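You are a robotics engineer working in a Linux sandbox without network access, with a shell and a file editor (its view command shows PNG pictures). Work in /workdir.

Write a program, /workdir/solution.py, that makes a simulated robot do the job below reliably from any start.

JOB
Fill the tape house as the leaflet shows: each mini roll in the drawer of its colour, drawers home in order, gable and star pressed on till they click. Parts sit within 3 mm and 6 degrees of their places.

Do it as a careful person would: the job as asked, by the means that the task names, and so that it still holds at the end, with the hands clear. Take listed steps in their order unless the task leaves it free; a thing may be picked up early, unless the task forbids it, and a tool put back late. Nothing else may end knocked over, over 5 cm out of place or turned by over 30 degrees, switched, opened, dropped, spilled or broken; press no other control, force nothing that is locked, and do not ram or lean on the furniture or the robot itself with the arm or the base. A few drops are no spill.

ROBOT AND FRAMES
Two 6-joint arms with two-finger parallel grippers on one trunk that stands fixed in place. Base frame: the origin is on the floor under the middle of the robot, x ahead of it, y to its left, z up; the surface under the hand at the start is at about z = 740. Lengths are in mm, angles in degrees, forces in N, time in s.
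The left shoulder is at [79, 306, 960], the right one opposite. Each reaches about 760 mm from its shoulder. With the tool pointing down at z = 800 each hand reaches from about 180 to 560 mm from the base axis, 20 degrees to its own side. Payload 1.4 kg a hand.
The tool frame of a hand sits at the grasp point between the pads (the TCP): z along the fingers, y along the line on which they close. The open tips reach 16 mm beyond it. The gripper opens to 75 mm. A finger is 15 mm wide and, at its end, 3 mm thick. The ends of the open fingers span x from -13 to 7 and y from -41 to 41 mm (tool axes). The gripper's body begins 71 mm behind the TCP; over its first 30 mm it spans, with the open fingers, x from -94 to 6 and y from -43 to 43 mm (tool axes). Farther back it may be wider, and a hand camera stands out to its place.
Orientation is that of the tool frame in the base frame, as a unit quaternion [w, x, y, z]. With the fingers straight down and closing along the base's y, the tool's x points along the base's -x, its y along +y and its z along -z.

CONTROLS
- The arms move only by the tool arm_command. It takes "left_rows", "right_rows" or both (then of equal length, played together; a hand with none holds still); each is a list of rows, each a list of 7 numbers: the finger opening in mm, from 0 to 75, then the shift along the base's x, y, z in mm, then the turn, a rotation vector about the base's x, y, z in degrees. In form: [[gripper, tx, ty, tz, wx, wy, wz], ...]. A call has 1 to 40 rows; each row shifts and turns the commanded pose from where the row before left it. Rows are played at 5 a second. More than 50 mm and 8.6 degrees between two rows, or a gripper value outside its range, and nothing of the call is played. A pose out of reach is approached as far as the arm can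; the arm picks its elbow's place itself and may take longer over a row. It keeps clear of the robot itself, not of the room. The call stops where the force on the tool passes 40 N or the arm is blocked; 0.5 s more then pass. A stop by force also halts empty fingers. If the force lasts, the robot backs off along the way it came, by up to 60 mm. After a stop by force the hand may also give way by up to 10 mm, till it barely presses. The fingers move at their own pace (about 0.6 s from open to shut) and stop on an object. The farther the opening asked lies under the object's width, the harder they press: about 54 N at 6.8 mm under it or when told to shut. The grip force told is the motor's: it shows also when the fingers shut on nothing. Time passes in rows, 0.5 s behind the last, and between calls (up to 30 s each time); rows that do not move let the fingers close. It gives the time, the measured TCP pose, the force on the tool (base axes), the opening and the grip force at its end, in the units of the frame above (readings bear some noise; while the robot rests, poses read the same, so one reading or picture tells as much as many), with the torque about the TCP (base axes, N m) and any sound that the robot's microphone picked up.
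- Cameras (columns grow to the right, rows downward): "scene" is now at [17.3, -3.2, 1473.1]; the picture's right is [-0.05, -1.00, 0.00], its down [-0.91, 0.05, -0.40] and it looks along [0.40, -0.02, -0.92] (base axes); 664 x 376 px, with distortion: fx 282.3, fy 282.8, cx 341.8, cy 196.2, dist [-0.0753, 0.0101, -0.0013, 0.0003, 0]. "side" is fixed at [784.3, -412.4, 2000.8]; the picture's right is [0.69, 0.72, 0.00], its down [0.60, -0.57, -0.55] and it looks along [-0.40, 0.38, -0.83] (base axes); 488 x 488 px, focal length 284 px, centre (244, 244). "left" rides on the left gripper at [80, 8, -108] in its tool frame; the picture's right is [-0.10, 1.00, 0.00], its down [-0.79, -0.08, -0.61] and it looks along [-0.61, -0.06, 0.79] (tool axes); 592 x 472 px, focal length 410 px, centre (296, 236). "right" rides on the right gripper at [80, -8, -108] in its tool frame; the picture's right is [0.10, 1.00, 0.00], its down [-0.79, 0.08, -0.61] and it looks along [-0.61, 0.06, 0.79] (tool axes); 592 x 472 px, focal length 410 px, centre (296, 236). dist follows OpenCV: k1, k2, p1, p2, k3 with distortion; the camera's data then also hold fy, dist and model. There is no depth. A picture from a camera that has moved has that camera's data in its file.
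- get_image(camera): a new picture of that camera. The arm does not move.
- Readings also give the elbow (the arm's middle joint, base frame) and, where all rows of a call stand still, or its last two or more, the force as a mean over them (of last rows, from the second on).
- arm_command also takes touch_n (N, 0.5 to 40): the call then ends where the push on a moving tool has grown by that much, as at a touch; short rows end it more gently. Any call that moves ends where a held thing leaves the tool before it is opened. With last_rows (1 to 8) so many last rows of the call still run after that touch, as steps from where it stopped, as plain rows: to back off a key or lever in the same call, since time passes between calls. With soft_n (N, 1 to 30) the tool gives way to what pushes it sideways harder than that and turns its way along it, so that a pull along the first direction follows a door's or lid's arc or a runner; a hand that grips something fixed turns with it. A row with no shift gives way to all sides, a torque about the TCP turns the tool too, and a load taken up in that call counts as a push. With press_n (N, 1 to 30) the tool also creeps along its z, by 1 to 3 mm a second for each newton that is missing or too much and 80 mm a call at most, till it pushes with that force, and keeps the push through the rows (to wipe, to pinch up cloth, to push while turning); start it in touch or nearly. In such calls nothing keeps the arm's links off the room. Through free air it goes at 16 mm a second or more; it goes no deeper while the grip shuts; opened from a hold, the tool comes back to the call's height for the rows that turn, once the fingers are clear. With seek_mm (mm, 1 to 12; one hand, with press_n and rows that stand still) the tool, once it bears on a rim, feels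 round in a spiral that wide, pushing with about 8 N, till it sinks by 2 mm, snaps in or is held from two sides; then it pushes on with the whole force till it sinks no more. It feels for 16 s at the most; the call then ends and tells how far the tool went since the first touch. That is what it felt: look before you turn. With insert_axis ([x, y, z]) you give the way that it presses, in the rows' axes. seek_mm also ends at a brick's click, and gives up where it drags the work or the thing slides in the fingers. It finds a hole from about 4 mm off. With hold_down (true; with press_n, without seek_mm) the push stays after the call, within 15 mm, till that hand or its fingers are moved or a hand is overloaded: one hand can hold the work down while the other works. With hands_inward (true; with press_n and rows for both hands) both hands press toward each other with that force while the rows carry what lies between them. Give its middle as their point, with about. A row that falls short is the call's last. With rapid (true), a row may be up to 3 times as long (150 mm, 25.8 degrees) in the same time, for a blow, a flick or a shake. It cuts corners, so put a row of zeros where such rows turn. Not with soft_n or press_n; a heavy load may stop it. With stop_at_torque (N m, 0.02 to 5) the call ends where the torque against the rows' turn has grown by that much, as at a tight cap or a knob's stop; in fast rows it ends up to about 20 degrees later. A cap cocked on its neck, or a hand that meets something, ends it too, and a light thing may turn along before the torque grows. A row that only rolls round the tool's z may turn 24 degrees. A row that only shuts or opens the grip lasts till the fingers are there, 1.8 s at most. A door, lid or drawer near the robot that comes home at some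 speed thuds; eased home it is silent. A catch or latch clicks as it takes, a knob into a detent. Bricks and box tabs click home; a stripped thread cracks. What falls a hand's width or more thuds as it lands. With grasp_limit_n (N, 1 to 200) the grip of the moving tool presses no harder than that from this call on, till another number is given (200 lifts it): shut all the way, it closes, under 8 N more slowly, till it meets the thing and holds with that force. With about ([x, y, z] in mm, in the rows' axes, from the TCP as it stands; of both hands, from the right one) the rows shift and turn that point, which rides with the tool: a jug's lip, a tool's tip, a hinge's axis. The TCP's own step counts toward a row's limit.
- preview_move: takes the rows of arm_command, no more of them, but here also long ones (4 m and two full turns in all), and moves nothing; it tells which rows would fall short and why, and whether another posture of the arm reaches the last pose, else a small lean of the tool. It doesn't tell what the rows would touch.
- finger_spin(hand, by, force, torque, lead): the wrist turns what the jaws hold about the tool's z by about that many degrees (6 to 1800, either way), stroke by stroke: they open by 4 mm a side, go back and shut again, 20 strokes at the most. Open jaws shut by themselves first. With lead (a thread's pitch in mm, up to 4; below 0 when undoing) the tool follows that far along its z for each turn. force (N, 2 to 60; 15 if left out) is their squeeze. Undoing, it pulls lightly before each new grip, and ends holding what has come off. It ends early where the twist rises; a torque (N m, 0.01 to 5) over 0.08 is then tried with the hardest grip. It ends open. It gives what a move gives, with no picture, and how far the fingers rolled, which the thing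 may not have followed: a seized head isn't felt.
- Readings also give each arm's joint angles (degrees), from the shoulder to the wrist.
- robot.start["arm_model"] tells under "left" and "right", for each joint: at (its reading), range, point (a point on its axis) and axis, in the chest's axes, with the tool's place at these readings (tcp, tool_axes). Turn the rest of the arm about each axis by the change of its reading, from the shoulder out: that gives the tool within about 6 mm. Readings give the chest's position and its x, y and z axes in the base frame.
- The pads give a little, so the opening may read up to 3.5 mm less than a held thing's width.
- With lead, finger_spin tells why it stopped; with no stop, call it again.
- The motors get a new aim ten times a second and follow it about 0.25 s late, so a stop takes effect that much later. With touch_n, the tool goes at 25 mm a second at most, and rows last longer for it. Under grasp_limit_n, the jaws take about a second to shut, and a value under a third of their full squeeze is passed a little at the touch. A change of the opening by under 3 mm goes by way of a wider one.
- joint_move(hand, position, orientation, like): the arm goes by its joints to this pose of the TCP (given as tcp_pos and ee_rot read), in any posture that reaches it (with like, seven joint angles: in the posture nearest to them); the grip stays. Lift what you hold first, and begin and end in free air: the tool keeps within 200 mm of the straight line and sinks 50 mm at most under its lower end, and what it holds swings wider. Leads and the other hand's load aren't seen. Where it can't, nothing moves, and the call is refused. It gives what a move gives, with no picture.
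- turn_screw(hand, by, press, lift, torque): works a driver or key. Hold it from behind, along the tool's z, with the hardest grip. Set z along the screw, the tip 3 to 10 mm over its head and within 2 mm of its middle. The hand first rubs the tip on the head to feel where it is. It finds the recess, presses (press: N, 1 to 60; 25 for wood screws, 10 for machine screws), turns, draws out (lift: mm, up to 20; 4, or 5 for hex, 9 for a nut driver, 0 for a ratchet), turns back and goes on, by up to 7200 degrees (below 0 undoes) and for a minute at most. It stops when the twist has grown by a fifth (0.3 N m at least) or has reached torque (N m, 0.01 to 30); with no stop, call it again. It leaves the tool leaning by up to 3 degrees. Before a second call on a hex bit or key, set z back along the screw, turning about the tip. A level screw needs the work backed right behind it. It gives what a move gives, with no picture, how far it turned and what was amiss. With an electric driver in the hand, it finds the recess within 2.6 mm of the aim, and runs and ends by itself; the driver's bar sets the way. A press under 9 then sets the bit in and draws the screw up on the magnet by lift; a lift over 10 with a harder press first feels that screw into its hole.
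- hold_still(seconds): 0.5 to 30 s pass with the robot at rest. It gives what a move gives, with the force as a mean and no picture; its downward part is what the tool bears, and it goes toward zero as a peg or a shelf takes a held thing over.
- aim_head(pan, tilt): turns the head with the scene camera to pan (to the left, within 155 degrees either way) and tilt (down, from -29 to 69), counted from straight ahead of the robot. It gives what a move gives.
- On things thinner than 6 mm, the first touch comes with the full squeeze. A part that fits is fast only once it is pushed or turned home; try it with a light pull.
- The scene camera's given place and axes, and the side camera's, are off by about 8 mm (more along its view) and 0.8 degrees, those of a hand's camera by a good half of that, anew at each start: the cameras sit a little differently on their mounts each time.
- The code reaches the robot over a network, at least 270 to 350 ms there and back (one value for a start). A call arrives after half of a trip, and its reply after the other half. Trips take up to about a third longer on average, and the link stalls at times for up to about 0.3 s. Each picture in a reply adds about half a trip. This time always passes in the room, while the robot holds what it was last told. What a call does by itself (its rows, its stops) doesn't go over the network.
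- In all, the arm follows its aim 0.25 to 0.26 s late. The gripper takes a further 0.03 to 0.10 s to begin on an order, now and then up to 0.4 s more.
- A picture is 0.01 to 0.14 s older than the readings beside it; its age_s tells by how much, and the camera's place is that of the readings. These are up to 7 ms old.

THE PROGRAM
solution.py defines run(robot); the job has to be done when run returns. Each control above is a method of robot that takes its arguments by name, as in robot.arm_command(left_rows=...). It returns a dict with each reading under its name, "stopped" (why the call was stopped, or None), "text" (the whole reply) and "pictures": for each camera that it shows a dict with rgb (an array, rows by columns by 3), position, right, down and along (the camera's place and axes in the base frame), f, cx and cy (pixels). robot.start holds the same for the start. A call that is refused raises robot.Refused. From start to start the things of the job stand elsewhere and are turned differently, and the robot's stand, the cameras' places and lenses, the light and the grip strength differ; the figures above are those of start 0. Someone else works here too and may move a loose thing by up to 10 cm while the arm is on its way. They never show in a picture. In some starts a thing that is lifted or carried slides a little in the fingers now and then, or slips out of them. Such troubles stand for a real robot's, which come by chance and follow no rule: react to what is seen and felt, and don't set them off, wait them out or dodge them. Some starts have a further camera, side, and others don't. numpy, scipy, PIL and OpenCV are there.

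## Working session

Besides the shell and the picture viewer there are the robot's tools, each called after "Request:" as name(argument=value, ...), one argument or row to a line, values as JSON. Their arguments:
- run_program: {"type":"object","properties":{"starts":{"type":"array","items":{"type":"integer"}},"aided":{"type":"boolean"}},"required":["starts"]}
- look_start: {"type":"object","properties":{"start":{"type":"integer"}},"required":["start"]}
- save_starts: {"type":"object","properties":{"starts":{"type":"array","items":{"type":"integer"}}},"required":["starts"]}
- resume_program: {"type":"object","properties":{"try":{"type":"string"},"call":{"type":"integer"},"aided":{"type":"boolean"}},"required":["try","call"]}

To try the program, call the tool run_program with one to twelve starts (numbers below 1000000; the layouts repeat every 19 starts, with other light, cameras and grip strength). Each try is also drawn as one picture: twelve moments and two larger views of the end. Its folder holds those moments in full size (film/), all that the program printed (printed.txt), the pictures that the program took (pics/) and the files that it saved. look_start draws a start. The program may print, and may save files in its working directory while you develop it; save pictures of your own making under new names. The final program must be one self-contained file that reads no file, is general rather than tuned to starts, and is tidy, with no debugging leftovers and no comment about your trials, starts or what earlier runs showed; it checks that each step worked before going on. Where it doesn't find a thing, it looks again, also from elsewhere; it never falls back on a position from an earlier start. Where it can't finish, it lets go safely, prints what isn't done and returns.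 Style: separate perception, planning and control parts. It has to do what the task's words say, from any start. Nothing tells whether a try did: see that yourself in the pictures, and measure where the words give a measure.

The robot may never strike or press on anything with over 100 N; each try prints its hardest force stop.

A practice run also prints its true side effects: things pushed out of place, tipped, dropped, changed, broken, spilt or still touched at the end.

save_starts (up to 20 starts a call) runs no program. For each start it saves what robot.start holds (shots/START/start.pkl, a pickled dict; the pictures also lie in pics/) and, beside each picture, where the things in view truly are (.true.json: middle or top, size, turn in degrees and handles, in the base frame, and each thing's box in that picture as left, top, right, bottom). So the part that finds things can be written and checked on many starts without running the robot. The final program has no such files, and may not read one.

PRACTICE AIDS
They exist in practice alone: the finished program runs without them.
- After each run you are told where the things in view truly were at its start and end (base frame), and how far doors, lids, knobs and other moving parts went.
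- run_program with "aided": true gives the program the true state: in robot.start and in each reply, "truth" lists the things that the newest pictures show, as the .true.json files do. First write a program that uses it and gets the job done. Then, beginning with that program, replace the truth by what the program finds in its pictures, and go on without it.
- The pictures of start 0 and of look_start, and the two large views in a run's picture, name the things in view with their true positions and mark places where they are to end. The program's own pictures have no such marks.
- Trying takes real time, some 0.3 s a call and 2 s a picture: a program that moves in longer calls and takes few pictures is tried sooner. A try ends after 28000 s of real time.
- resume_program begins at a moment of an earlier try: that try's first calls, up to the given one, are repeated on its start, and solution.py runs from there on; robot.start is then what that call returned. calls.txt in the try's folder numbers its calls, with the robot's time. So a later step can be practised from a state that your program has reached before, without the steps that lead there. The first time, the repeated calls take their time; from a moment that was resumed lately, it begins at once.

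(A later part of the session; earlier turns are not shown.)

```bash
cd /workdir
cd dev/src; python3 - <<'E'
import re
def sub(p,*pairs):
    s=open(p).read()
    for a,b in zip(pairs[::2],pairs[1::2]):
        assert s.count(a)==1,(p,a,s.count(a)); s=s.replace(a,b)
    open(p,'w').write(s)
open('/workdir/dev/ed.py','w').write('''def sub(p,*pairs):
    p='/workdir/dev/src/'+[f for f in __import__('os').listdir('/workdir/dev/src') if f.startswith(p)][0];s=open(p).read()
    for a,b in zip(pairs[::2],pairs[1::2]):
        assert s.count(a)==1,(p,a,s.count(a)); s=s.replace(a,b)
    open(p,'w').write(s)
def cut(p,a,b,new=''):
    p='/workdir/dev/src/'+[f for f in __import__('os').listdir('/workdir/dev/src') if f.startswith(p)][0];s=open(p).read()
    assert s.count(a)==1,(a,s.count(a));i=s.index(a);j=s.index(b,i+1) if b else len(s)
    open(p,'w').write(s[:i]+new+s[j:])
''')
E
cd ..; python3 - <<'E'
from ed import *
sub('00',"import math\n","import math\nfrom typing import NamedTuple\n")
sub('20',"paint=np.vstack([prism(circle(15.4, 20), 2, [15.0]), prism(circle(17.5, 16), 2, (2.5, 12.5))]))","paint=prism(circle(17.5, 16), 2, (2.5, 7.5, 12.5)))",
 '''# The leaflet's order: the upper row from left to right, then the lower row.
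COLOURS = ("red", "white", "green", "yellow", "blue", "orange", "purple", "pink")
''','''# The leaflet's order: the upper row from left to right, then the lower row.
COLOURS = ("red", "white", "green", "yellow", "blue", "orange", "purple", "pink")
# Their full tints, as log(red / green) and log(green / blue).
TINTS = np.array([(0.95, 0.10), (0.06, 0.08), (-0.44, 0.58), (0.24, 1.03),
                  (-0.27, -0.49), (0.6, 0.74), (0.34, -0.54), (0.55, -0.12)])
''',
 "LEAFLET = leaflet_shape()\n","LEAFLET = leaflet_shape()\nSMALL = (ROLL, DRAWER)\n")
sub('40',"           LEAFLET: LeafletFinder","           HOLDER: Finder(HOLDER, 16.0, 180, 4.0, 4.0, 0.14, 3), BLOCK: Finder(BLOCK, 18.0, 180, 2.5, 10.0, 0.2, 4),\n           LEAFLET: LeafletFinder")
sub('45',"        self.name = None\n","        self.name = None\n        self.play = sliding(4.0, 4.0)\n",
 '''        self.bearer, self.seat = bearer, seat
        self.estimate.fade(self.slot, 0.0, deviations)
''','''        """Gives it a new bearer. Its play is how it may move there unnoticed."""
        self.bearer, self.seat = bearer, seat
        self.play = sliding(4.0, 4.0) if play is None else play
        self.estimate.fade(self.slot, 0.0, self.apparent(deviations))
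''',"def put(self, bearer, seat, deviations):","def put(self, bearer, seat, deviations, play=None):",
 '''        self.estimate.loosen(self.slot, deviations * (1, 1, 1, 1, 1, self.shape is not ROLL))
''','''        self.estimate.loosen(self.slot, self.apparent(deviations))

    def apparent(self, deviations):
        """A roll's turn about its axis does not show."""
        return deviations * (1, 1, 1, 1, 1, self.shape is not ROLL)
''',
 '''    def tint(self):
        return np.median(self.tints, axis=0) if self.tints else np.zeros(2)
''','''    def colour(self):
        """The nearest colour, however pale it shows."""
        if not self.tints:
            return None
        tint = np.median(self.tints, axis=0)
        fullness = (TINTS @ tint / (TINTS ** 2).sum(axis=1)).clip(0.45, 1.05)
        return COLOURS[np.linalg.norm(tint - fullness[:, None] * TINTS, axis=1).argmin()]
''')
cut('50',"# Colours as log","LEAST_SUPPORT =")
sub('50',"LEAFLET: 0.68,","LEAFLET: 0.75,",
 '''    def of(self, shape):''','''    def family(self, thing):
        """A thing and all that it bears."""
        return [thing, *(member for borne in self.borne_by(thing) for member in self.family(borne))]

    def sought_as(self, thing):
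        """The shape by which a thing is found anew."""
        full = [shape for shape, (stand, _, _) in STANDS.items() if stand is thing.shape]
        return full[0] if full and self.borne_by(thing) else thing.shape

    def of(self, shape):''',
 '''        for shape in wanted:
            self.discover(view, shape)
''','''        missed = [self.sought_as(thing) for thing in self.things if thing.missed and not thing.bearer]
        for shape in FINDERS:
            if shape in (*wanted, *missed):
                self.discover(view, shape)
''',
 "and searches it for things of the wanted shapes.","and searches it for missed things and for the wanted shapes.",
 '''            if thing in self.things and not thing.name and not thing.bearer and thing.missed >= min(3, thing.seen):
''','''            if thing in self.things and not (thing.name or thing.bearer) and thing.missed >= min(3, thing.seen):
''')
cut('50',"    def follow(self, view, thing):","    def discover(",'''    def follow(self, view, thing):
        guess, doubt, screens = view.guess(thing), view.doubt(thing), view.screens(but=thing)
        if np.trace(doubt[:2, :2]) > 14.0 ** 2:
            return
        sighting = Sighting(view.picture, thing.shape, guess, doubt, screens)
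        if sighting.share < 0.18 and len(sighting.shown) < 70:
            return
        least = LEAST_SUPPORT[thing.shape]
        plain = (sighting.share > 0.45 or len(sighting.shown) > 150) and sighting.distance < 0.85 * SIGHT
        if (plain or thing.root in self.arms) and sighting.support < least + 0.15:
            second = Sighting(view.picture, thing.shape, guess, doubt + np.diag(thing.apparent(thing.play) ** 2), screens)
            if second.support > max(least, sighting.support + 0.1):
                sighting = second
                thing.loosen(thing.play)
        if sighting.support < (least - 0.05 if plain else least) or sighting.balance < 0.4 * least:
            thing.missed += plain
            return
        if thing.shape is HOUSE and not thing.name:
            twin = Sighting(view.picture, HOUSE, FINDERS[HOUSE].twins(sighting.pose)[1], doubt, screens)
            if twin.support * twin.evidence > 1.1 * sighting.support * sighting.evidence:
                return self.remove(thing)
        if self.estimate.surprise(*view.measurement(thing, sighting)) > 30:
            if not plain and thing.root not in self.arms:
                return
            self.estimate.loosen(view.arm.slot[ArmModel.WANDER], 2 * ArmModel.WANDER_SPREAD)
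            thing.loosen(thing.play / 4 + floating(0.3, 0.3) * bool(thing.bearer))
        self.accept(view, thing, sighting)

    def accept(self, view, thing, sighting):
        self.estimate.absorb(*view.measurement(thing, sighting))
        thing.sighting, thing.seen, thing.missed = sighting, thing.seen + 1, 0
        view.found.append(thing)
        if thing.bearer or thing.shape not in SMALL:
            return
        colour = sighting.colour()
        if colour is not None and sighting.share > 0.4:
            thing.tints.append(-np.diff(colour) - view.white)
        if thing.shape is DRAWER:
            thing.knob_votes += sighting.knob_votes()
            thing.spin(90 * thing.knob_votes.argmax())

''')
sub('50',"            if shape not in TINTS:\n                break","            if shape not in SMALL:\n                break",
 '''        least = LEAST_SUPPORT[shape]
        if sighting.support < least or sighting.balance < 0.7 * least or sighting.share < 0.5:
''','''        least = LEAST_SUPPORT[shape] + 0.7 * max(0.0, 0.55 - sighting.share)
        if sighting.support < least or sighting.balance < 0.7 * least or sighting.share < 0.3:
''',"view.found[-1].put(thing, seat, floating(0.3, 0.3))","view.found[-1].put(thing, seat, floating(0.3, 0.3), floating(0.5, 1.0))")
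cut('50',"    def identify(","    def merge(",'''    def identify(self, view, new):
        """If a discovered thing is one that is already listed, that one takes its place."""
        others = sorted((thing for thing in self.of(new.shape) if thing is not new),
                        key=lambda thing: gap(thing.pose, new.pose))
        alike = [thing for thing in others if new.shape not in SMALL or new.colour in (thing.name or thing.colour or "")
                 or gap(thing.pose, new.pose) < 22 and thing not in view.found] if new.colour or new.shape not in SMALL else []
        if not alike and (new.colour or new.shape not in SMALL):
            return
        old = alike[0] if alike else None
        if old and old not in view.found and old.root not in self.arms:
            same = self.merge(old, new)
            if same or old.missed or not old.name or not old.bearer and gap(old.pose, new.pose) < 130:
                old.slot, new.slot = new.slot, old.slot
                old.bearer, old.seat, old.play, old.knob_votes = None, new.seat, new.play, new.knob_votes
                old.sighting, old.seen, old.missed = new.sighting, old.seen * same + 1, 0
                old.tints = old.tints * same + new.tints
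                view.found.append(old)
        self.remove(new)
        view.found[:] = [thing for thing in view.found if thing in self.things]

''')
cut('50',"    def colour_matches(","def covered(",'''    def coloured(self, shape):
        """The surest thing of a shape for each colour that has been found."""
        return {thing.colour: thing for thing in sorted(self.of(shape), key=lambda thing: thing.seen)}


''')
sub('50','''        alike = [thing for thing in others if new.shape not in SMALL or new.colour in (thing.name or thing.colour or "")
                 or gap(thing.pose, new.pose) < 22 and thing not in view.found] if new.colour or new.shape not in SMALL else []
        if not alike and (new.colour or new.shape not in SMALL):
            return
        old = alike[0] if alike else None
''','''        old = next((thing for thing in others if thing.colour == new.colour
                    or gap(thing.pose, new.pose) < 22 and not thing.bearer), None)
        if old is None and (new.colour or new.shape not in SMALL) and not any(thing.name for thing in others):
            return
''')
sub('00',"from scipy.optimize import linear_sum_assignment\n","")
sub('45','''        if not self.tints:
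            return None
''','''        if self.name in COLOURS or not self.tints:
            return self.name if self.shape in SMALL else None
''')

cut('60',"def hand_balls(","def to_polar(",'''FINGER_BALLS = np.vstack([balls(finger.skin, 0.0) for finger in FINGERS.values()])
BODY_BALLS = np.vstack([balls(box(np.linspace(-82, -6, 5), np.linspace(-44, 44, 6), (-78, -92)), 13.0),
                        balls(box([-44], [0], (-115, -140, -165)), 42.0), balls(box((0, 25, 50), [0], [-122]), 15.0),
                        balls(box((76, 86), (-8, 8), (-106, -118)), 14.0)])
FINGER_SIDES = np.repeat(list(FINGERS), [len(finger.skin) for finger in FINGERS.values()])
FAR = 40.0
TRUNK_FRONT = 135.0


def placed(things):
    """Things as obstacles: shapes with poses."""
    return [(thing.shape, thing.pose) for thing in things]


def skin_of(things, frame):
    """Points all over some things, in a frame."""
    return np.vstack([np.zeros((0, 3)), *(carry(inverse(frame) @ thing.pose, thing.shape.skin) for thing in things)])


def room_among(obstacles, points, radii=0.0):
    """For each row of points, the least distance of their balls from any obstacle."""
    radii = np.broadcast_to(radii, points.shape[1])
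    room = np.full(len(points), FAR)
    low, high = points.min(axis=1) - radii.max(), points.max(axis=1) + radii.max()
    for shape, place in obstacles:
        corners = carry(place, box(*shape.bulk.bounds.T))
        bottom, top = corners.min(axis=0) - 0.7 * FAR, corners.max(axis=0) + 0.7 * FAR
        rows = np.flatnonzero(((low < top) & (high > bottom)).all(axis=1))
        near = points[rows]
        row, column = np.nonzero(((near + radii[:, None] > bottom) & (near - radii[:, None] < top)).all(axis=2))
        if len(row):
            gaps = shape.bulk.distance(carry(inverse(place), near[row, column])) - radii[column]
            np.minimum.at(room, rows[row], gaps)
    return room


class Space:
    """The room that an arm, and what it holds, has among the things."""

    def __init__(self, world, arm, ignore=(), with_other_hand=False):
        self.world, self.arm = world, arm
        load = skin_of([thing for thing in world.things if thing.root is arm and thing not in ignore], arm.pose)
        self.carried = np.vstack([FINGER_BALLS, BODY_BALLS, balls(load, 0.0)])
        self.obstacles = placed(thing for thing in world.things if thing.root is not arm and thing not in ignore)
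        self.obstacles += [part for other in world.arms if with_other_hand and other is not arm
                           for part in hand_parts(other.pose, other.opening)]

    def balls(self, tools, joints, openings):
        """The centres of the balls that fill the load, the hand and the forearm, and their radii."""
        frames = self.arm.frames(joints)
        hand = carry(tools, self.carried[:, :3])
        hand[:, :len(FINGER_SIDES)] += FINGER_SIDES[:, None] * (tools[:, :3, 1] * openings[:, None] / 2)[:, None]
        links = [carry(frames[2], box([FOREARM[0] / 2], [0], (0, 65, 130, 195))),
                 carry(frames[3], [(0, 0, 0), (0, 0, 50)])]
        return np.concatenate([hand, *links], axis=1), np.r_[self.carried[:, 3], np.full(6, 45.0)]

    def room(self, tools, openings):
        """The room at each tool pose: below zero in a collision or out of reach."""
        joints = self.arm.solve(tools)
        room = np.full(len(tools), -50.0)
        able = slack(joints) > 1.5
        if able.any():
            points, radii = self.balls(tools[able], joints[able], np.broadcast_to(openings, len(tools))[able])
            inside = self.world.inside_rims(points) + RIM_WIDTH - radii
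            ahead = np.where(points[..., 2] < 1000, points[..., 0] - radii - TRUNK_FRONT, FAR)[:, :-6]
            room[able] = np.min([room_among(self.obstacles, points, radii), inside.min(axis=1), ahead.min(axis=1),
                                 (points[..., 2] - radii).min(axis=1) - TABLE], axis=0)
        return room


''')
sub('60',"def route(space, start, goal, wanted_room=14.0):","def route(space, start, goal, opening, wanted_room=12.0):",
 "grid((0, 35, 80, 140, 210), (0, 70, 160))","grid((0, 30, 65, 100, 150, 210), (0, 70, 160))",
 "rooms = space.room(from_polar(arm, nodes))","rooms = space.room(from_polar(arm, nodes), opening)",
 "space.room(legs[a, b]) <","space.room(legs[a, b], opening) <",
 "Space(world, arm).room(tools) > 25","Space(world, arm).room(tools, arm.opening) > 25","thing.shape not in TINTS","thing.shape not in SMALL")
E
cat > src/64_moves.py <<'E'
# =============================================================================
# Planning: how to take a thing, and where to carry or slide it
# =============================================================================

class Grasp(NamedTuple):
    """The tool's pose in a thing's frame. With no width, the shut fingers push or hook the thing."""

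    seat: np.ndarray
    width: float
    lift: float
    cost: float = 0.0

    @property
    def opening(self):
        return min(MAX_OPENING, self.width + 20.0) if self.width else 0.0


class Move(NamedTuple):
    cost: float
    arm: ArmModel
    grasp: Grasp
    goal: np.ndarray
    blockers: tuple = ()


def pinch(spot, depth, yaw, tilt):
    """The tool with its pads on a spot, and its tips past that spot by a depth."""
    return shift(*spot) @ pointing(yaw, tilt) @ shift(z=depth - 16.0)


def fingertip(spot, yaw, tilt, roll=0.0):
    """The tool with the front corner of its shut fingers on a spot."""
    return shift(*spot) @ pointing(yaw, tilt, roll) @ shift(-7.0, 0.0, -16.0)


def tilt_cost(tilt):
    return tilt ** 2 / 60


def drawer_grasps():
    for tilt in (0, 15, 30, 40, 47):
        for yaw in (0, 180):
            for back in (0.0, 13.0)[:1 + (tilt > 30)]:
                seat = turn("z", yaw) @ pinch((-back, 0, 15 + tilt / 20), 9.0, 0, tilt)
                yield Grasp(seat, 48.0, 32.0, tilt_cost(tilt) + back)
            yield Grasp(pinch((-5.9, 0, 14 + tilt / 20), 8.0, yaw + 90, tilt), 59.8, 32.0, tilt_cost(tilt) + 12)


GRASPS = {
    ROLL: [Grasp(pinch((0, 0, 12.5 + tilt / 40), 4.0 + tilt / 30, yaw, tilt), 35.0, 22.0, tilt_cost(tilt))
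           for tilt in (0, 15, 30, 40, 48) for yaw in range(0, 360, 20)],
    DRAWER: list(drawer_grasps()),
    HOUSE: [Grasp(pinch((28, y, 87), 12.0, yaw, tilt), 56.0, 32.0, tilt_cost(tilt) + abs(y) / 4)
            for tilt in (0, 15, 30, 45) for yaw in (90, 270) for y in (0, -54, 54, -98, 98)],
    GABLE: [Grasp(pinch((0, 0, 52), 16.0, yaw, tilt), 16.0, 48.0, tilt_cost(tilt))
            for tilt in (0, 10, 20, 30, 40, 48) for yaw in (90, 270)],
    HOLDER: [Grasp(pinch((0, y, 11 + tilt / 15), 6.0, yaw, tilt), 60.0, 24.0, tilt_cost(tilt) + abs(y) / 8)
             for tilt in (0, 25, 45) for yaw in (90, 270) for y in (0, -100, 100)],
    STAR: [*(Grasp(pinch((0, 0, 36), 12.0, yaw, tilt), 12.0, 45.0, tilt_cost(tilt))
             for tilt in (0, 15, 30, 40, 48) for yaw in (90, 270)),
           *(Grasp(pinch((0, 0, 40.4), 10.0, yaw, tilt), 45.6, 40.0, tilt_cost(tilt) + 15)
             for tilt in (0, 15, 30, 40, 48) for yaw in (0, 180))]}
STOWING_GRASP = Grasp(pinch((-21, 0, 16), 8.0, 0, 33), 48.0, 32.0)
CUPS = {ROLL: (15.0, 10.85, 7.0), DRAWER: (26.0, 21.0, 9.0)}


def strain(arm, tools):
    """A cost that grows as the joints near their limits."""
    left = slack(arm.solve(tools))
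    return np.where(left > 2.0, 2.0 * (20.0 - left).clip(0), np.inf)


def landing_costs(space, tools, grasps):
    """What it costs to come down from above to each tool pose; infinite where the hand has no room."""
    lifts, openings = np.array([(grasp.lift, grasp.opening) for grasp in grasps]).T
    costs = strain(space.arm, tools)
    for share in (0.0, 0.5, 1.0):
        able = np.isfinite(costs)
        room = space.room(shift(z=share * lifts[able]) @ tools[able], openings[able])
        costs[able] += np.where(room > 2.0, 3.0 * (7.0 - room).clip(0), np.inf)
    return costs


def takeable(world, arm, place, grasps, ignore=()):
    """The grasps that an arm can take on a thing at some place, with their costs, the cheapest first."""
    if not grasps:
        return []
    costs = landing_costs(Space(world, arm, ignore), place @ np.array([grasp.seat for grasp in grasps]), grasps)
    return sorted(((cost + grasp.cost, grasp) for cost, grasp in zip(costs, grasps) if np.isfinite(cost)),
                  key=lambda option: option[0])


def graspable(world, thing):
    return any(takeable(world, arm, thing.pose, GRASPS[thing.shape]) for arm in world.arms)


def plan_carry(world, thing, goals, costs, grasps=None):
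    """The cheapest way to lift a thing to one of the goals, or None."""
    moves = []
    for arm in world.arms:
        space = Space(world, arm, ignore=world.family(thing))
        for cost, grasp in takeable(world, arm, thing.pose, grasps or GRASPS[thing.shape])[:12]:
            best = np.argsort(costs + strain(arm, goals @ grasp.seat))[:12]
            totals = cost + costs[best] + landing_costs(space, goals[best] @ grasp.seat, [grasp] * len(best))
            moves.append(Move(totals.min(), arm, grasp, goals[best[totals.argmin()]]))
    return min((move for move in moves if np.isfinite(move.cost)), key=lambda move: move.cost, default=None)


def free_places(world, thing, shunned):
    """Poses in easy reach where a small thing would stand well clear of the others, with their costs."""
    spots = shift(*grid(np.arange(275.0, 600.0, 25.0), np.arange(-650.0, 651.0, 25.0), [TABLE]))
    reach = np.min([gap(spots, pose(arm.chain.shoulder)) for arm in world.arms], axis=0)
    spots = spots[(reach < 520) & (reach > 230) & (world.inside_rims(spots[:, :3, 3]) > 110)]
    others = placed(other for other in world.things if other.root is other and other is not thing)
    rim = carry(spots, prism([*circle(thing.shape.bulk.radius, 12), (0, 0)], 2, [8.0]))
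    room = np.minimum(room_among(others, rim), room_among(shunned, rim) + 10)
    costs = gap(spots, thing.pose) / 6 + 2.0 * (28.0 - room).clip(0)
    best = [k for k in np.argsort(costs) if room[k] > 10][:24]
    yaws = np.arange(-180.0, 180.0, 30.0)
    return (spots[best, None] @ turn("z", yaws)).reshape(-1, 4, 4), np.add.outer(costs[best], np.abs(yaws) / 12).ravel()


def sweep(thing, goal):
    """The poses through which a thing slides to a goal."""
    length = gap(thing.pose, goal) + thing.shape.bulk.radius * np.radians(abs(wrap(yaw_of(goal) - yaw_of(thing.pose))))
    return between(thing.pose, goal, int(length / 20) + 2)


def plan_slide(world, thing, choices, score, least_gain, hooked=False):
    """The slide over the table that lowers a score most, or None. Choices are grasps, each with its goals.

    Small parts that can be lifted away do not bar a slide; they are listed as its blockers.
    """
    family = world.family(thing)
    loose = [other for other in world.things if other.root is other and other.shape in SMALL and other is not thing
             and gap(other.pose, thing.pose) < 400 and graspable(world, other)]
    ignored = [member for other in loose for member in world.family(other)] + family
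    fixed = placed(other for other in world.things if other not in ignored)
    skin, now = skin_of(family, thing.pose), score(thing.pose[None])[0]
    needed = min(6.0, room_among(fixed, carry(thing.pose[None], skin))[0] - 1.0)

    @functools.cache
    def fits(goal_bytes):
        points = carry(sweep(thing, np.frombuffer(goal_bytes).reshape(4, 4)), skin)
        return room_among(fixed, points).min() > needed and world.inside_rims(points).min() > 0

    options = []
    for arm in world.arms:
        goals_of = {id(grasp): goals for grasp, goals in choices}
        grasps = [grasp for grasp, _ in choices]
        for cost, grasp in takeable(world, arm, thing.pose, grasps, ignored[:len(ignored) - len(family) + hooked])[:14]:
            goals = goals_of[id(grasp)]
            scores = score(goals)
            totals = np.where(scores < now - least_gain, scores + (cost + strain(arm, goals @ grasp.seat)) / 3, np.inf)
            options += [Move(total, arm, grasp, goal) for total, goal in zip(totals, goals) if np.isfinite(total)]
    moves, tried = [], 0
    for move in sorted(options, key=lambda move: move.cost):
        if not fits(move.goal.tobytes()):
            continue
        tried += 1
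        if len(moves) > 10 or tried > 150:
            break
        poses = sweep(thing, move.goal)
        tools = np.vstack([poses, [shift(z=move.grasp.lift) @ move.goal]]) @ move.grasp.seat
        space = Space(world, move.arm, ignored)
        if space.room(tools, move.grasp.opening).min() > 2.0 and np.ptp(np.diff(move.arm.solve(tools), axis=0)) < 90:
            hand = space.balls(tools, move.arm.solve(tools), np.full(len(tools), move.grasp.opening))
            blockers = tuple(other for other in loose if room_among(placed([other]), *hand).min() < 4
                             or room_among([(thing.shape, p) for p in poses], skin_of([other], np.eye(4))[None]) < 7)
            moves.append(move._replace(cost=move.cost + 25.0 * len(blockers), blockers=blockers))
    return min(moves, key=lambda move: move.cost, default=None)


def hooks(world, thing):
    """Ways to put the shut fingers into a roll or a drawer, each with the goals that it may be drawn to."""
    rim, radius, depth = CUPS[thing.shape]
    shoulder = min((arm.chain.shoulder for arm in world.arms), key=lambda spot: gap(pose(spot), thing.pose))
    outward = upright(*thing.pose[:3, 3], np.degrees(np.arctan2(*(thing.pose[:2, 3] - shoulder[:2])[::-1])))
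    angles, ways = grid(np.arange(0.0, 360.0, 15.0), (25.0, 45.0, 70.0, 100.0, 140.0, 190.0))
    goals = shift(ways * np.cos(np.radians(angles)), ways * np.sin(np.radians(angles))) @ thing.pose
    for yaw, tilt, roll in zip(*grid((-25, 0, 25), (20, 35, 45, 52, 58), (0, -50, 50, -100, 100))):
        tool = pointing(yaw, tilt, roll)
        points = carry(tool, HOOK_POINTS)
        sunk = points[points[:, 2] < points[:, 2].min() + depth]
        middle = (sunk.min(axis=0) + sunk.max(axis=0)) / 2
        spare = radius - np.linalg.norm((sunk - middle)[:, :2], axis=1).max()
        if spare > 1.5:
            tool = outward @ shift(-middle[0] - max(0.0, spare - 4), -middle[1], rim - depth / 2 - middle[2]) @ tool
            cost = tilt_cost(tilt) + abs(roll) / 5 + 8.0 * max(0.0, 4 - spare)
            yield Grasp(inverse(thing.pose) @ tool, 0.0, 20.0, cost), goals


HOOK_POINTS = np.vstack([finger.solids.surface(1.5) for finger in FINGERS.values()])
HOOK_POINTS = HOOK_POINTS[HOOK_POINTS[:, 2] > -12]


def remoteness(world, places):
    """How hard a small part is to get at: its distance from the nearer shoulder, and more behind a large thing."""
    shoulders = np.array([arm.chain.shoulder[:2] for arm in world.arms])
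    ways = shoulders[:, None] - places[:, :2, 3]
    way = ways[np.linalg.norm(ways, axis=2).argmin(axis=0), np.arange(len(places))]
    reach = np.linalg.norm(way, axis=1)
    line = places[:, None, :3, 3] + np.pad(way / reach[:, None], ((0, 0), (0, 1)))[:, None] * np.arange(30, 150, 15)[:, None]
    large = placed(thing for thing in world.things if thing.shape not in SMALL)
    hidden = (36.0 - room_among(large, line + (0, 0, 8))).clip(0, 60)
    return np.maximum(reach, 560 + reach / 20) + 2.0 * hidden


def holder_moves(world, holder):
    """Ways to turn the holder by one end, or to slide it with a grip, each with its goals."""
    full = bool(world.borne_by(holder))
    angles = np.arange(5.0, 66.0, 5.0)
    for end, yaw, tilt in zip(*grid((1, -1), (-40, -20, 0, 20, 40), (38, 48))):
        pivot = shift(y=-end * HOLDER_PIVOT)
        slant = math.tan(math.radians(tilt)) * math.cos(math.radians(yaw))
        pull = (13 + 20 * slant, end * 92, 20.0) if full else (35 + 11 * slant, end * 100, 5.0)
        for spot, sense in ((pull, end), ((-44.0, end * 100, 4.5), -end)):
            grasp = Grasp(fingertip(spot, yaw, tilt), 0.0, 30.0, tilt_cost(tilt) + abs(yaw) / 2)
            yield grasp, holder.pose @ pivot @ turn("z", sense * angles) @ inverse(pivot)
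    x, y, yaw = grid((0, -40, -80, -140, -200, 40, 80, 140, 200), (0, -50, 50, -110, 110, -200), np.arange(-90, 91, 15))
    goals = shift(x, y) @ holder.pose @ turn("z", yaw)
    for grasp in GRASPS[GABLE if full else HOLDER]:
        yield grasp._replace(seat=(GABLE_IN_HOLDER if full else np.eye(4)) @ grasp.seat, cost=grasp.cost + 60), goals


HOLDER_PIVOT = 110.0
E
```

```text
(no output)
```

```bash
cd /workdir; ls -la dev dev/src; wc -l dev/src/*
```

```text
dev:
total 54732
drwxr-xr-x 4 agent agent     4096 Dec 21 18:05 .
drwxr-xr-x 8 agent agent     4096 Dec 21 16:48 ..
-rw-r--r-- 1 agent agent     1348 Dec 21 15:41 a1.py
-rw-r--r-- 1 agent agent     3026 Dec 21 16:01 a10.py
-rw-r--r-- 1 agent agent     1398 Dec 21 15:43 a2.py
-rw-r--r-- 1 agent agent     2374 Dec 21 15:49 a3.py
-rw-r--r-- 1 agent agent     3926 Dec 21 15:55 a4.py
-rw-r--r-- 1 agent agent     2323 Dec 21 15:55 a5.py
-rw-r--r-- 1 agent agent     1048 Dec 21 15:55 a6.py
-rw-r--r-- 1 agent agent      554 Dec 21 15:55 a7.py
-rw-r--r-- 1 agent agent      805 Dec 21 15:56 a8.py
-rw-r--r-- 1 agent agent     1110 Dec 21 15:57 a9.py
-rw-r--r-- 1 agent agent      514 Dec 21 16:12 b1.py
-rw-r--r-- 1 agent agent     1615 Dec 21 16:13 b2.py
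-rw-r--r-- 1 agent agent    31130 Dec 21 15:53 ba1.pkl
-rw-r--r-- 1 agent agent    32536 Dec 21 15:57 ba2.pkl
-rw-r--r-- 1 agent agent    18393 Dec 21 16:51 ba3_-1.5.pkl
-rw-r--r-- 1 agent agent    18393 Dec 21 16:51 ba3_-1.pkl
-rw-r--r-- 1 agent agent    18393 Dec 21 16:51 ba3_-2.5.pkl
-rw-r--r-- 1 agent agent     2792 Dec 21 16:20 c1.py
-rw-r--r-- 1 agent agent   544510 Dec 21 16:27 c2.pkl
-rw-r--r-- 1 agent agent     1862 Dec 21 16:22 c2.py
-rw-r--r-- 1 agent agent     1113 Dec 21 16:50 c3.py
-rw-r--r-- 1 agent agent      858 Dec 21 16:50 c4.py
-rw-r--r-- 1 agent agent     1403 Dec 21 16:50 c5.py
-rw-r--r-- 1 agent agent   227792 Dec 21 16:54 c6.pkl
-rw-r--r-- 1 agent agent     2546 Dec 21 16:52 c6.py
-rw-r--r-- 1 agent agent     1325 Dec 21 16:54 c7.py
-rw-r--r-- 1 agent agent   228504 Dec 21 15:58 cams.pkl
-rw-r--r-- 1 agent agent     1744 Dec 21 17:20 d1.py
-rw-r--r-- 1 agent agent     1466 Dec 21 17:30 d10.py
-rw-r--r-- 1 agent agent  5889427 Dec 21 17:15 d2.pkl
-rw-r--r-- 1 agent agent      556 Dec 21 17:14 d2.py
-rw-r--r-- 1 agent agent      492 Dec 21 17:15 d3.py
-rw-r--r-- 1 agent agent     5458 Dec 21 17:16 d4.py
-rw-r--r-- 1 agent agent     1025 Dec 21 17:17 d5.py
-rw-r--r-- 1 agent agent 48657533 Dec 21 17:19 d6.pkl
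-rw-r--r-- 1 agent agent      747 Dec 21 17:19 d6.py
-rw-r--r-- 1 agent agent      462 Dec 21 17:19 d7.py
-rw-r--r-- 1 agent agent      274 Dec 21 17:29 d8.py
-rw-r--r-- 1 agent agent      452 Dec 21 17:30 d9.py
-rw-r--r-- 1 agent agent     1019 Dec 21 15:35 e1.py
-rw-r--r-- 1 agent agent      679 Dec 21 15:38 e2.py
-rw-r--r-- 1 agent agent     1053 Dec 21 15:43 e3.py
-rw-r--r-- 1 agent agent     2066 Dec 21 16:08 e4.py
-rw-r--r-- 1 agent agent     1461 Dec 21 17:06 e5.py
-rw-r--r-- 1 agent agent     2921 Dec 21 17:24 e6.py
-rw-r--r-- 1 agent agent     2202 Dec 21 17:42 e7.py
-rw-r--r-- 1 agent agent      547 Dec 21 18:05 ed.py
-rw-r--r-- 1 agent agent      670 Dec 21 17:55 f1.py
-rw-r--r-- 1 agent agent     1024 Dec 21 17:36 f2.py
-rw-r--r-- 1 agent agent      941 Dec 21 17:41 f3.py
-rw-r--r-- 1 agent agent      352 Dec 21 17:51 f4.py
-rw-r--r-- 1 agent agent      552 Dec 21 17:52 f5.py
-rw-r--r-- 1 agent agent    97146 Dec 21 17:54 f6.pkl
-rw-r--r-- 1 agent agent      834 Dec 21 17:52 f6.py
-rw-r--r-- 1 agent agent      727 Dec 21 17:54 f7.py
-rw-r--r-- 1 agent agent     1312 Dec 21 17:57 f8.py
-rw-r--r-- 1 agent agent      547 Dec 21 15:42 grid.py
-rw-r--r-- 1 agent agent     1037 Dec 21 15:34 kin0.py
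-rw-r--r-- 1 agent agent     1419 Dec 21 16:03 lay.py
-rw-r--r-- 1 agent agent     2000 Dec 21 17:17 lib.py
-rw-r--r-- 1 agent agent     2096 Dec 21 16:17 lib0.py
-rw-r--r-- 1 agent agent      175 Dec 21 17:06 mk.sh
-rw-r--r-- 1 agent agent      206 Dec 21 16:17 mkx.sh
-rw-r--r-- 1 agent agent      681 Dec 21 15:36 mont.py
drwxr-xr-x 2 agent agent     4096 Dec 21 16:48 old
-rw-r--r-- 1 agent agent     1451 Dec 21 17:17 rec.py
-rw-r--r-- 1 agent agent     1976 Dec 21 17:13 replay.py
-rw-r--r-- 1 agent agent     2728 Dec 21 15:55 shp0.py
drwxr-xr-x 2 agent agent     4096 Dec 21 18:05 src
-rw-r--r-- 1 agent agent      516 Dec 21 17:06 t1.py
-rw-r--r-- 1 agent agent     2515 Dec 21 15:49 trk0.py
-rw-r--r-- 1 agent agent     5295 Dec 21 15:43 x_base.py

dev/src:
total 124
drwxr-xr-x 2 agent agent  4096 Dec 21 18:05 .
drwxr-xr-x 4 agent agent  4096 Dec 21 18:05 ..
-rw-r--r-- 1 agent agent   311 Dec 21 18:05 00_head.py
-rw-r--r-- 1 agent agent  8929 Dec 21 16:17 10_geometry.py
-rw-r--r-- 1 agent agent  5597 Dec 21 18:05 20_shapes.py
-rw-r--r-- 1 agent agent  8357 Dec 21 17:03 30_kinematics.py
-rw-r--r-- 1 agent agent 17583 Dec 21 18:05 40_vision.py
-rw-r--r-- 1 agent agent  4635 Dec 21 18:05 45_estimate.py
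-rw-r--r-- 1 agent agent 14514 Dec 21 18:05 50_world.py
-rw-r--r-- 1 agent agent  8954 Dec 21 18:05 60_routes.py
-rw-r--r-- 1 agent agent 11921 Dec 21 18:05 64_moves.py
-rw-r--r-- 1 agent agent  4885 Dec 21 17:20 70_control.py
-rw-r--r-- 1 agent agent  2170 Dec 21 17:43 80_survey.py
   13 dev/src/00_head.py
  226 dev/src/10_geometry.py
  106 dev/src/20_shapes.py
  177 dev/src/30_kinematics.py
  309 dev/src/40_vision.py
  119 dev/src/45_estimate.py
  279 dev/src/50_world.py
  170 dev/src/60_routes.py
  226 dev/src/64_moves.py
  102 dev/src/70_control.py
   51 dev/src/80_survey.py
 1778 total
```

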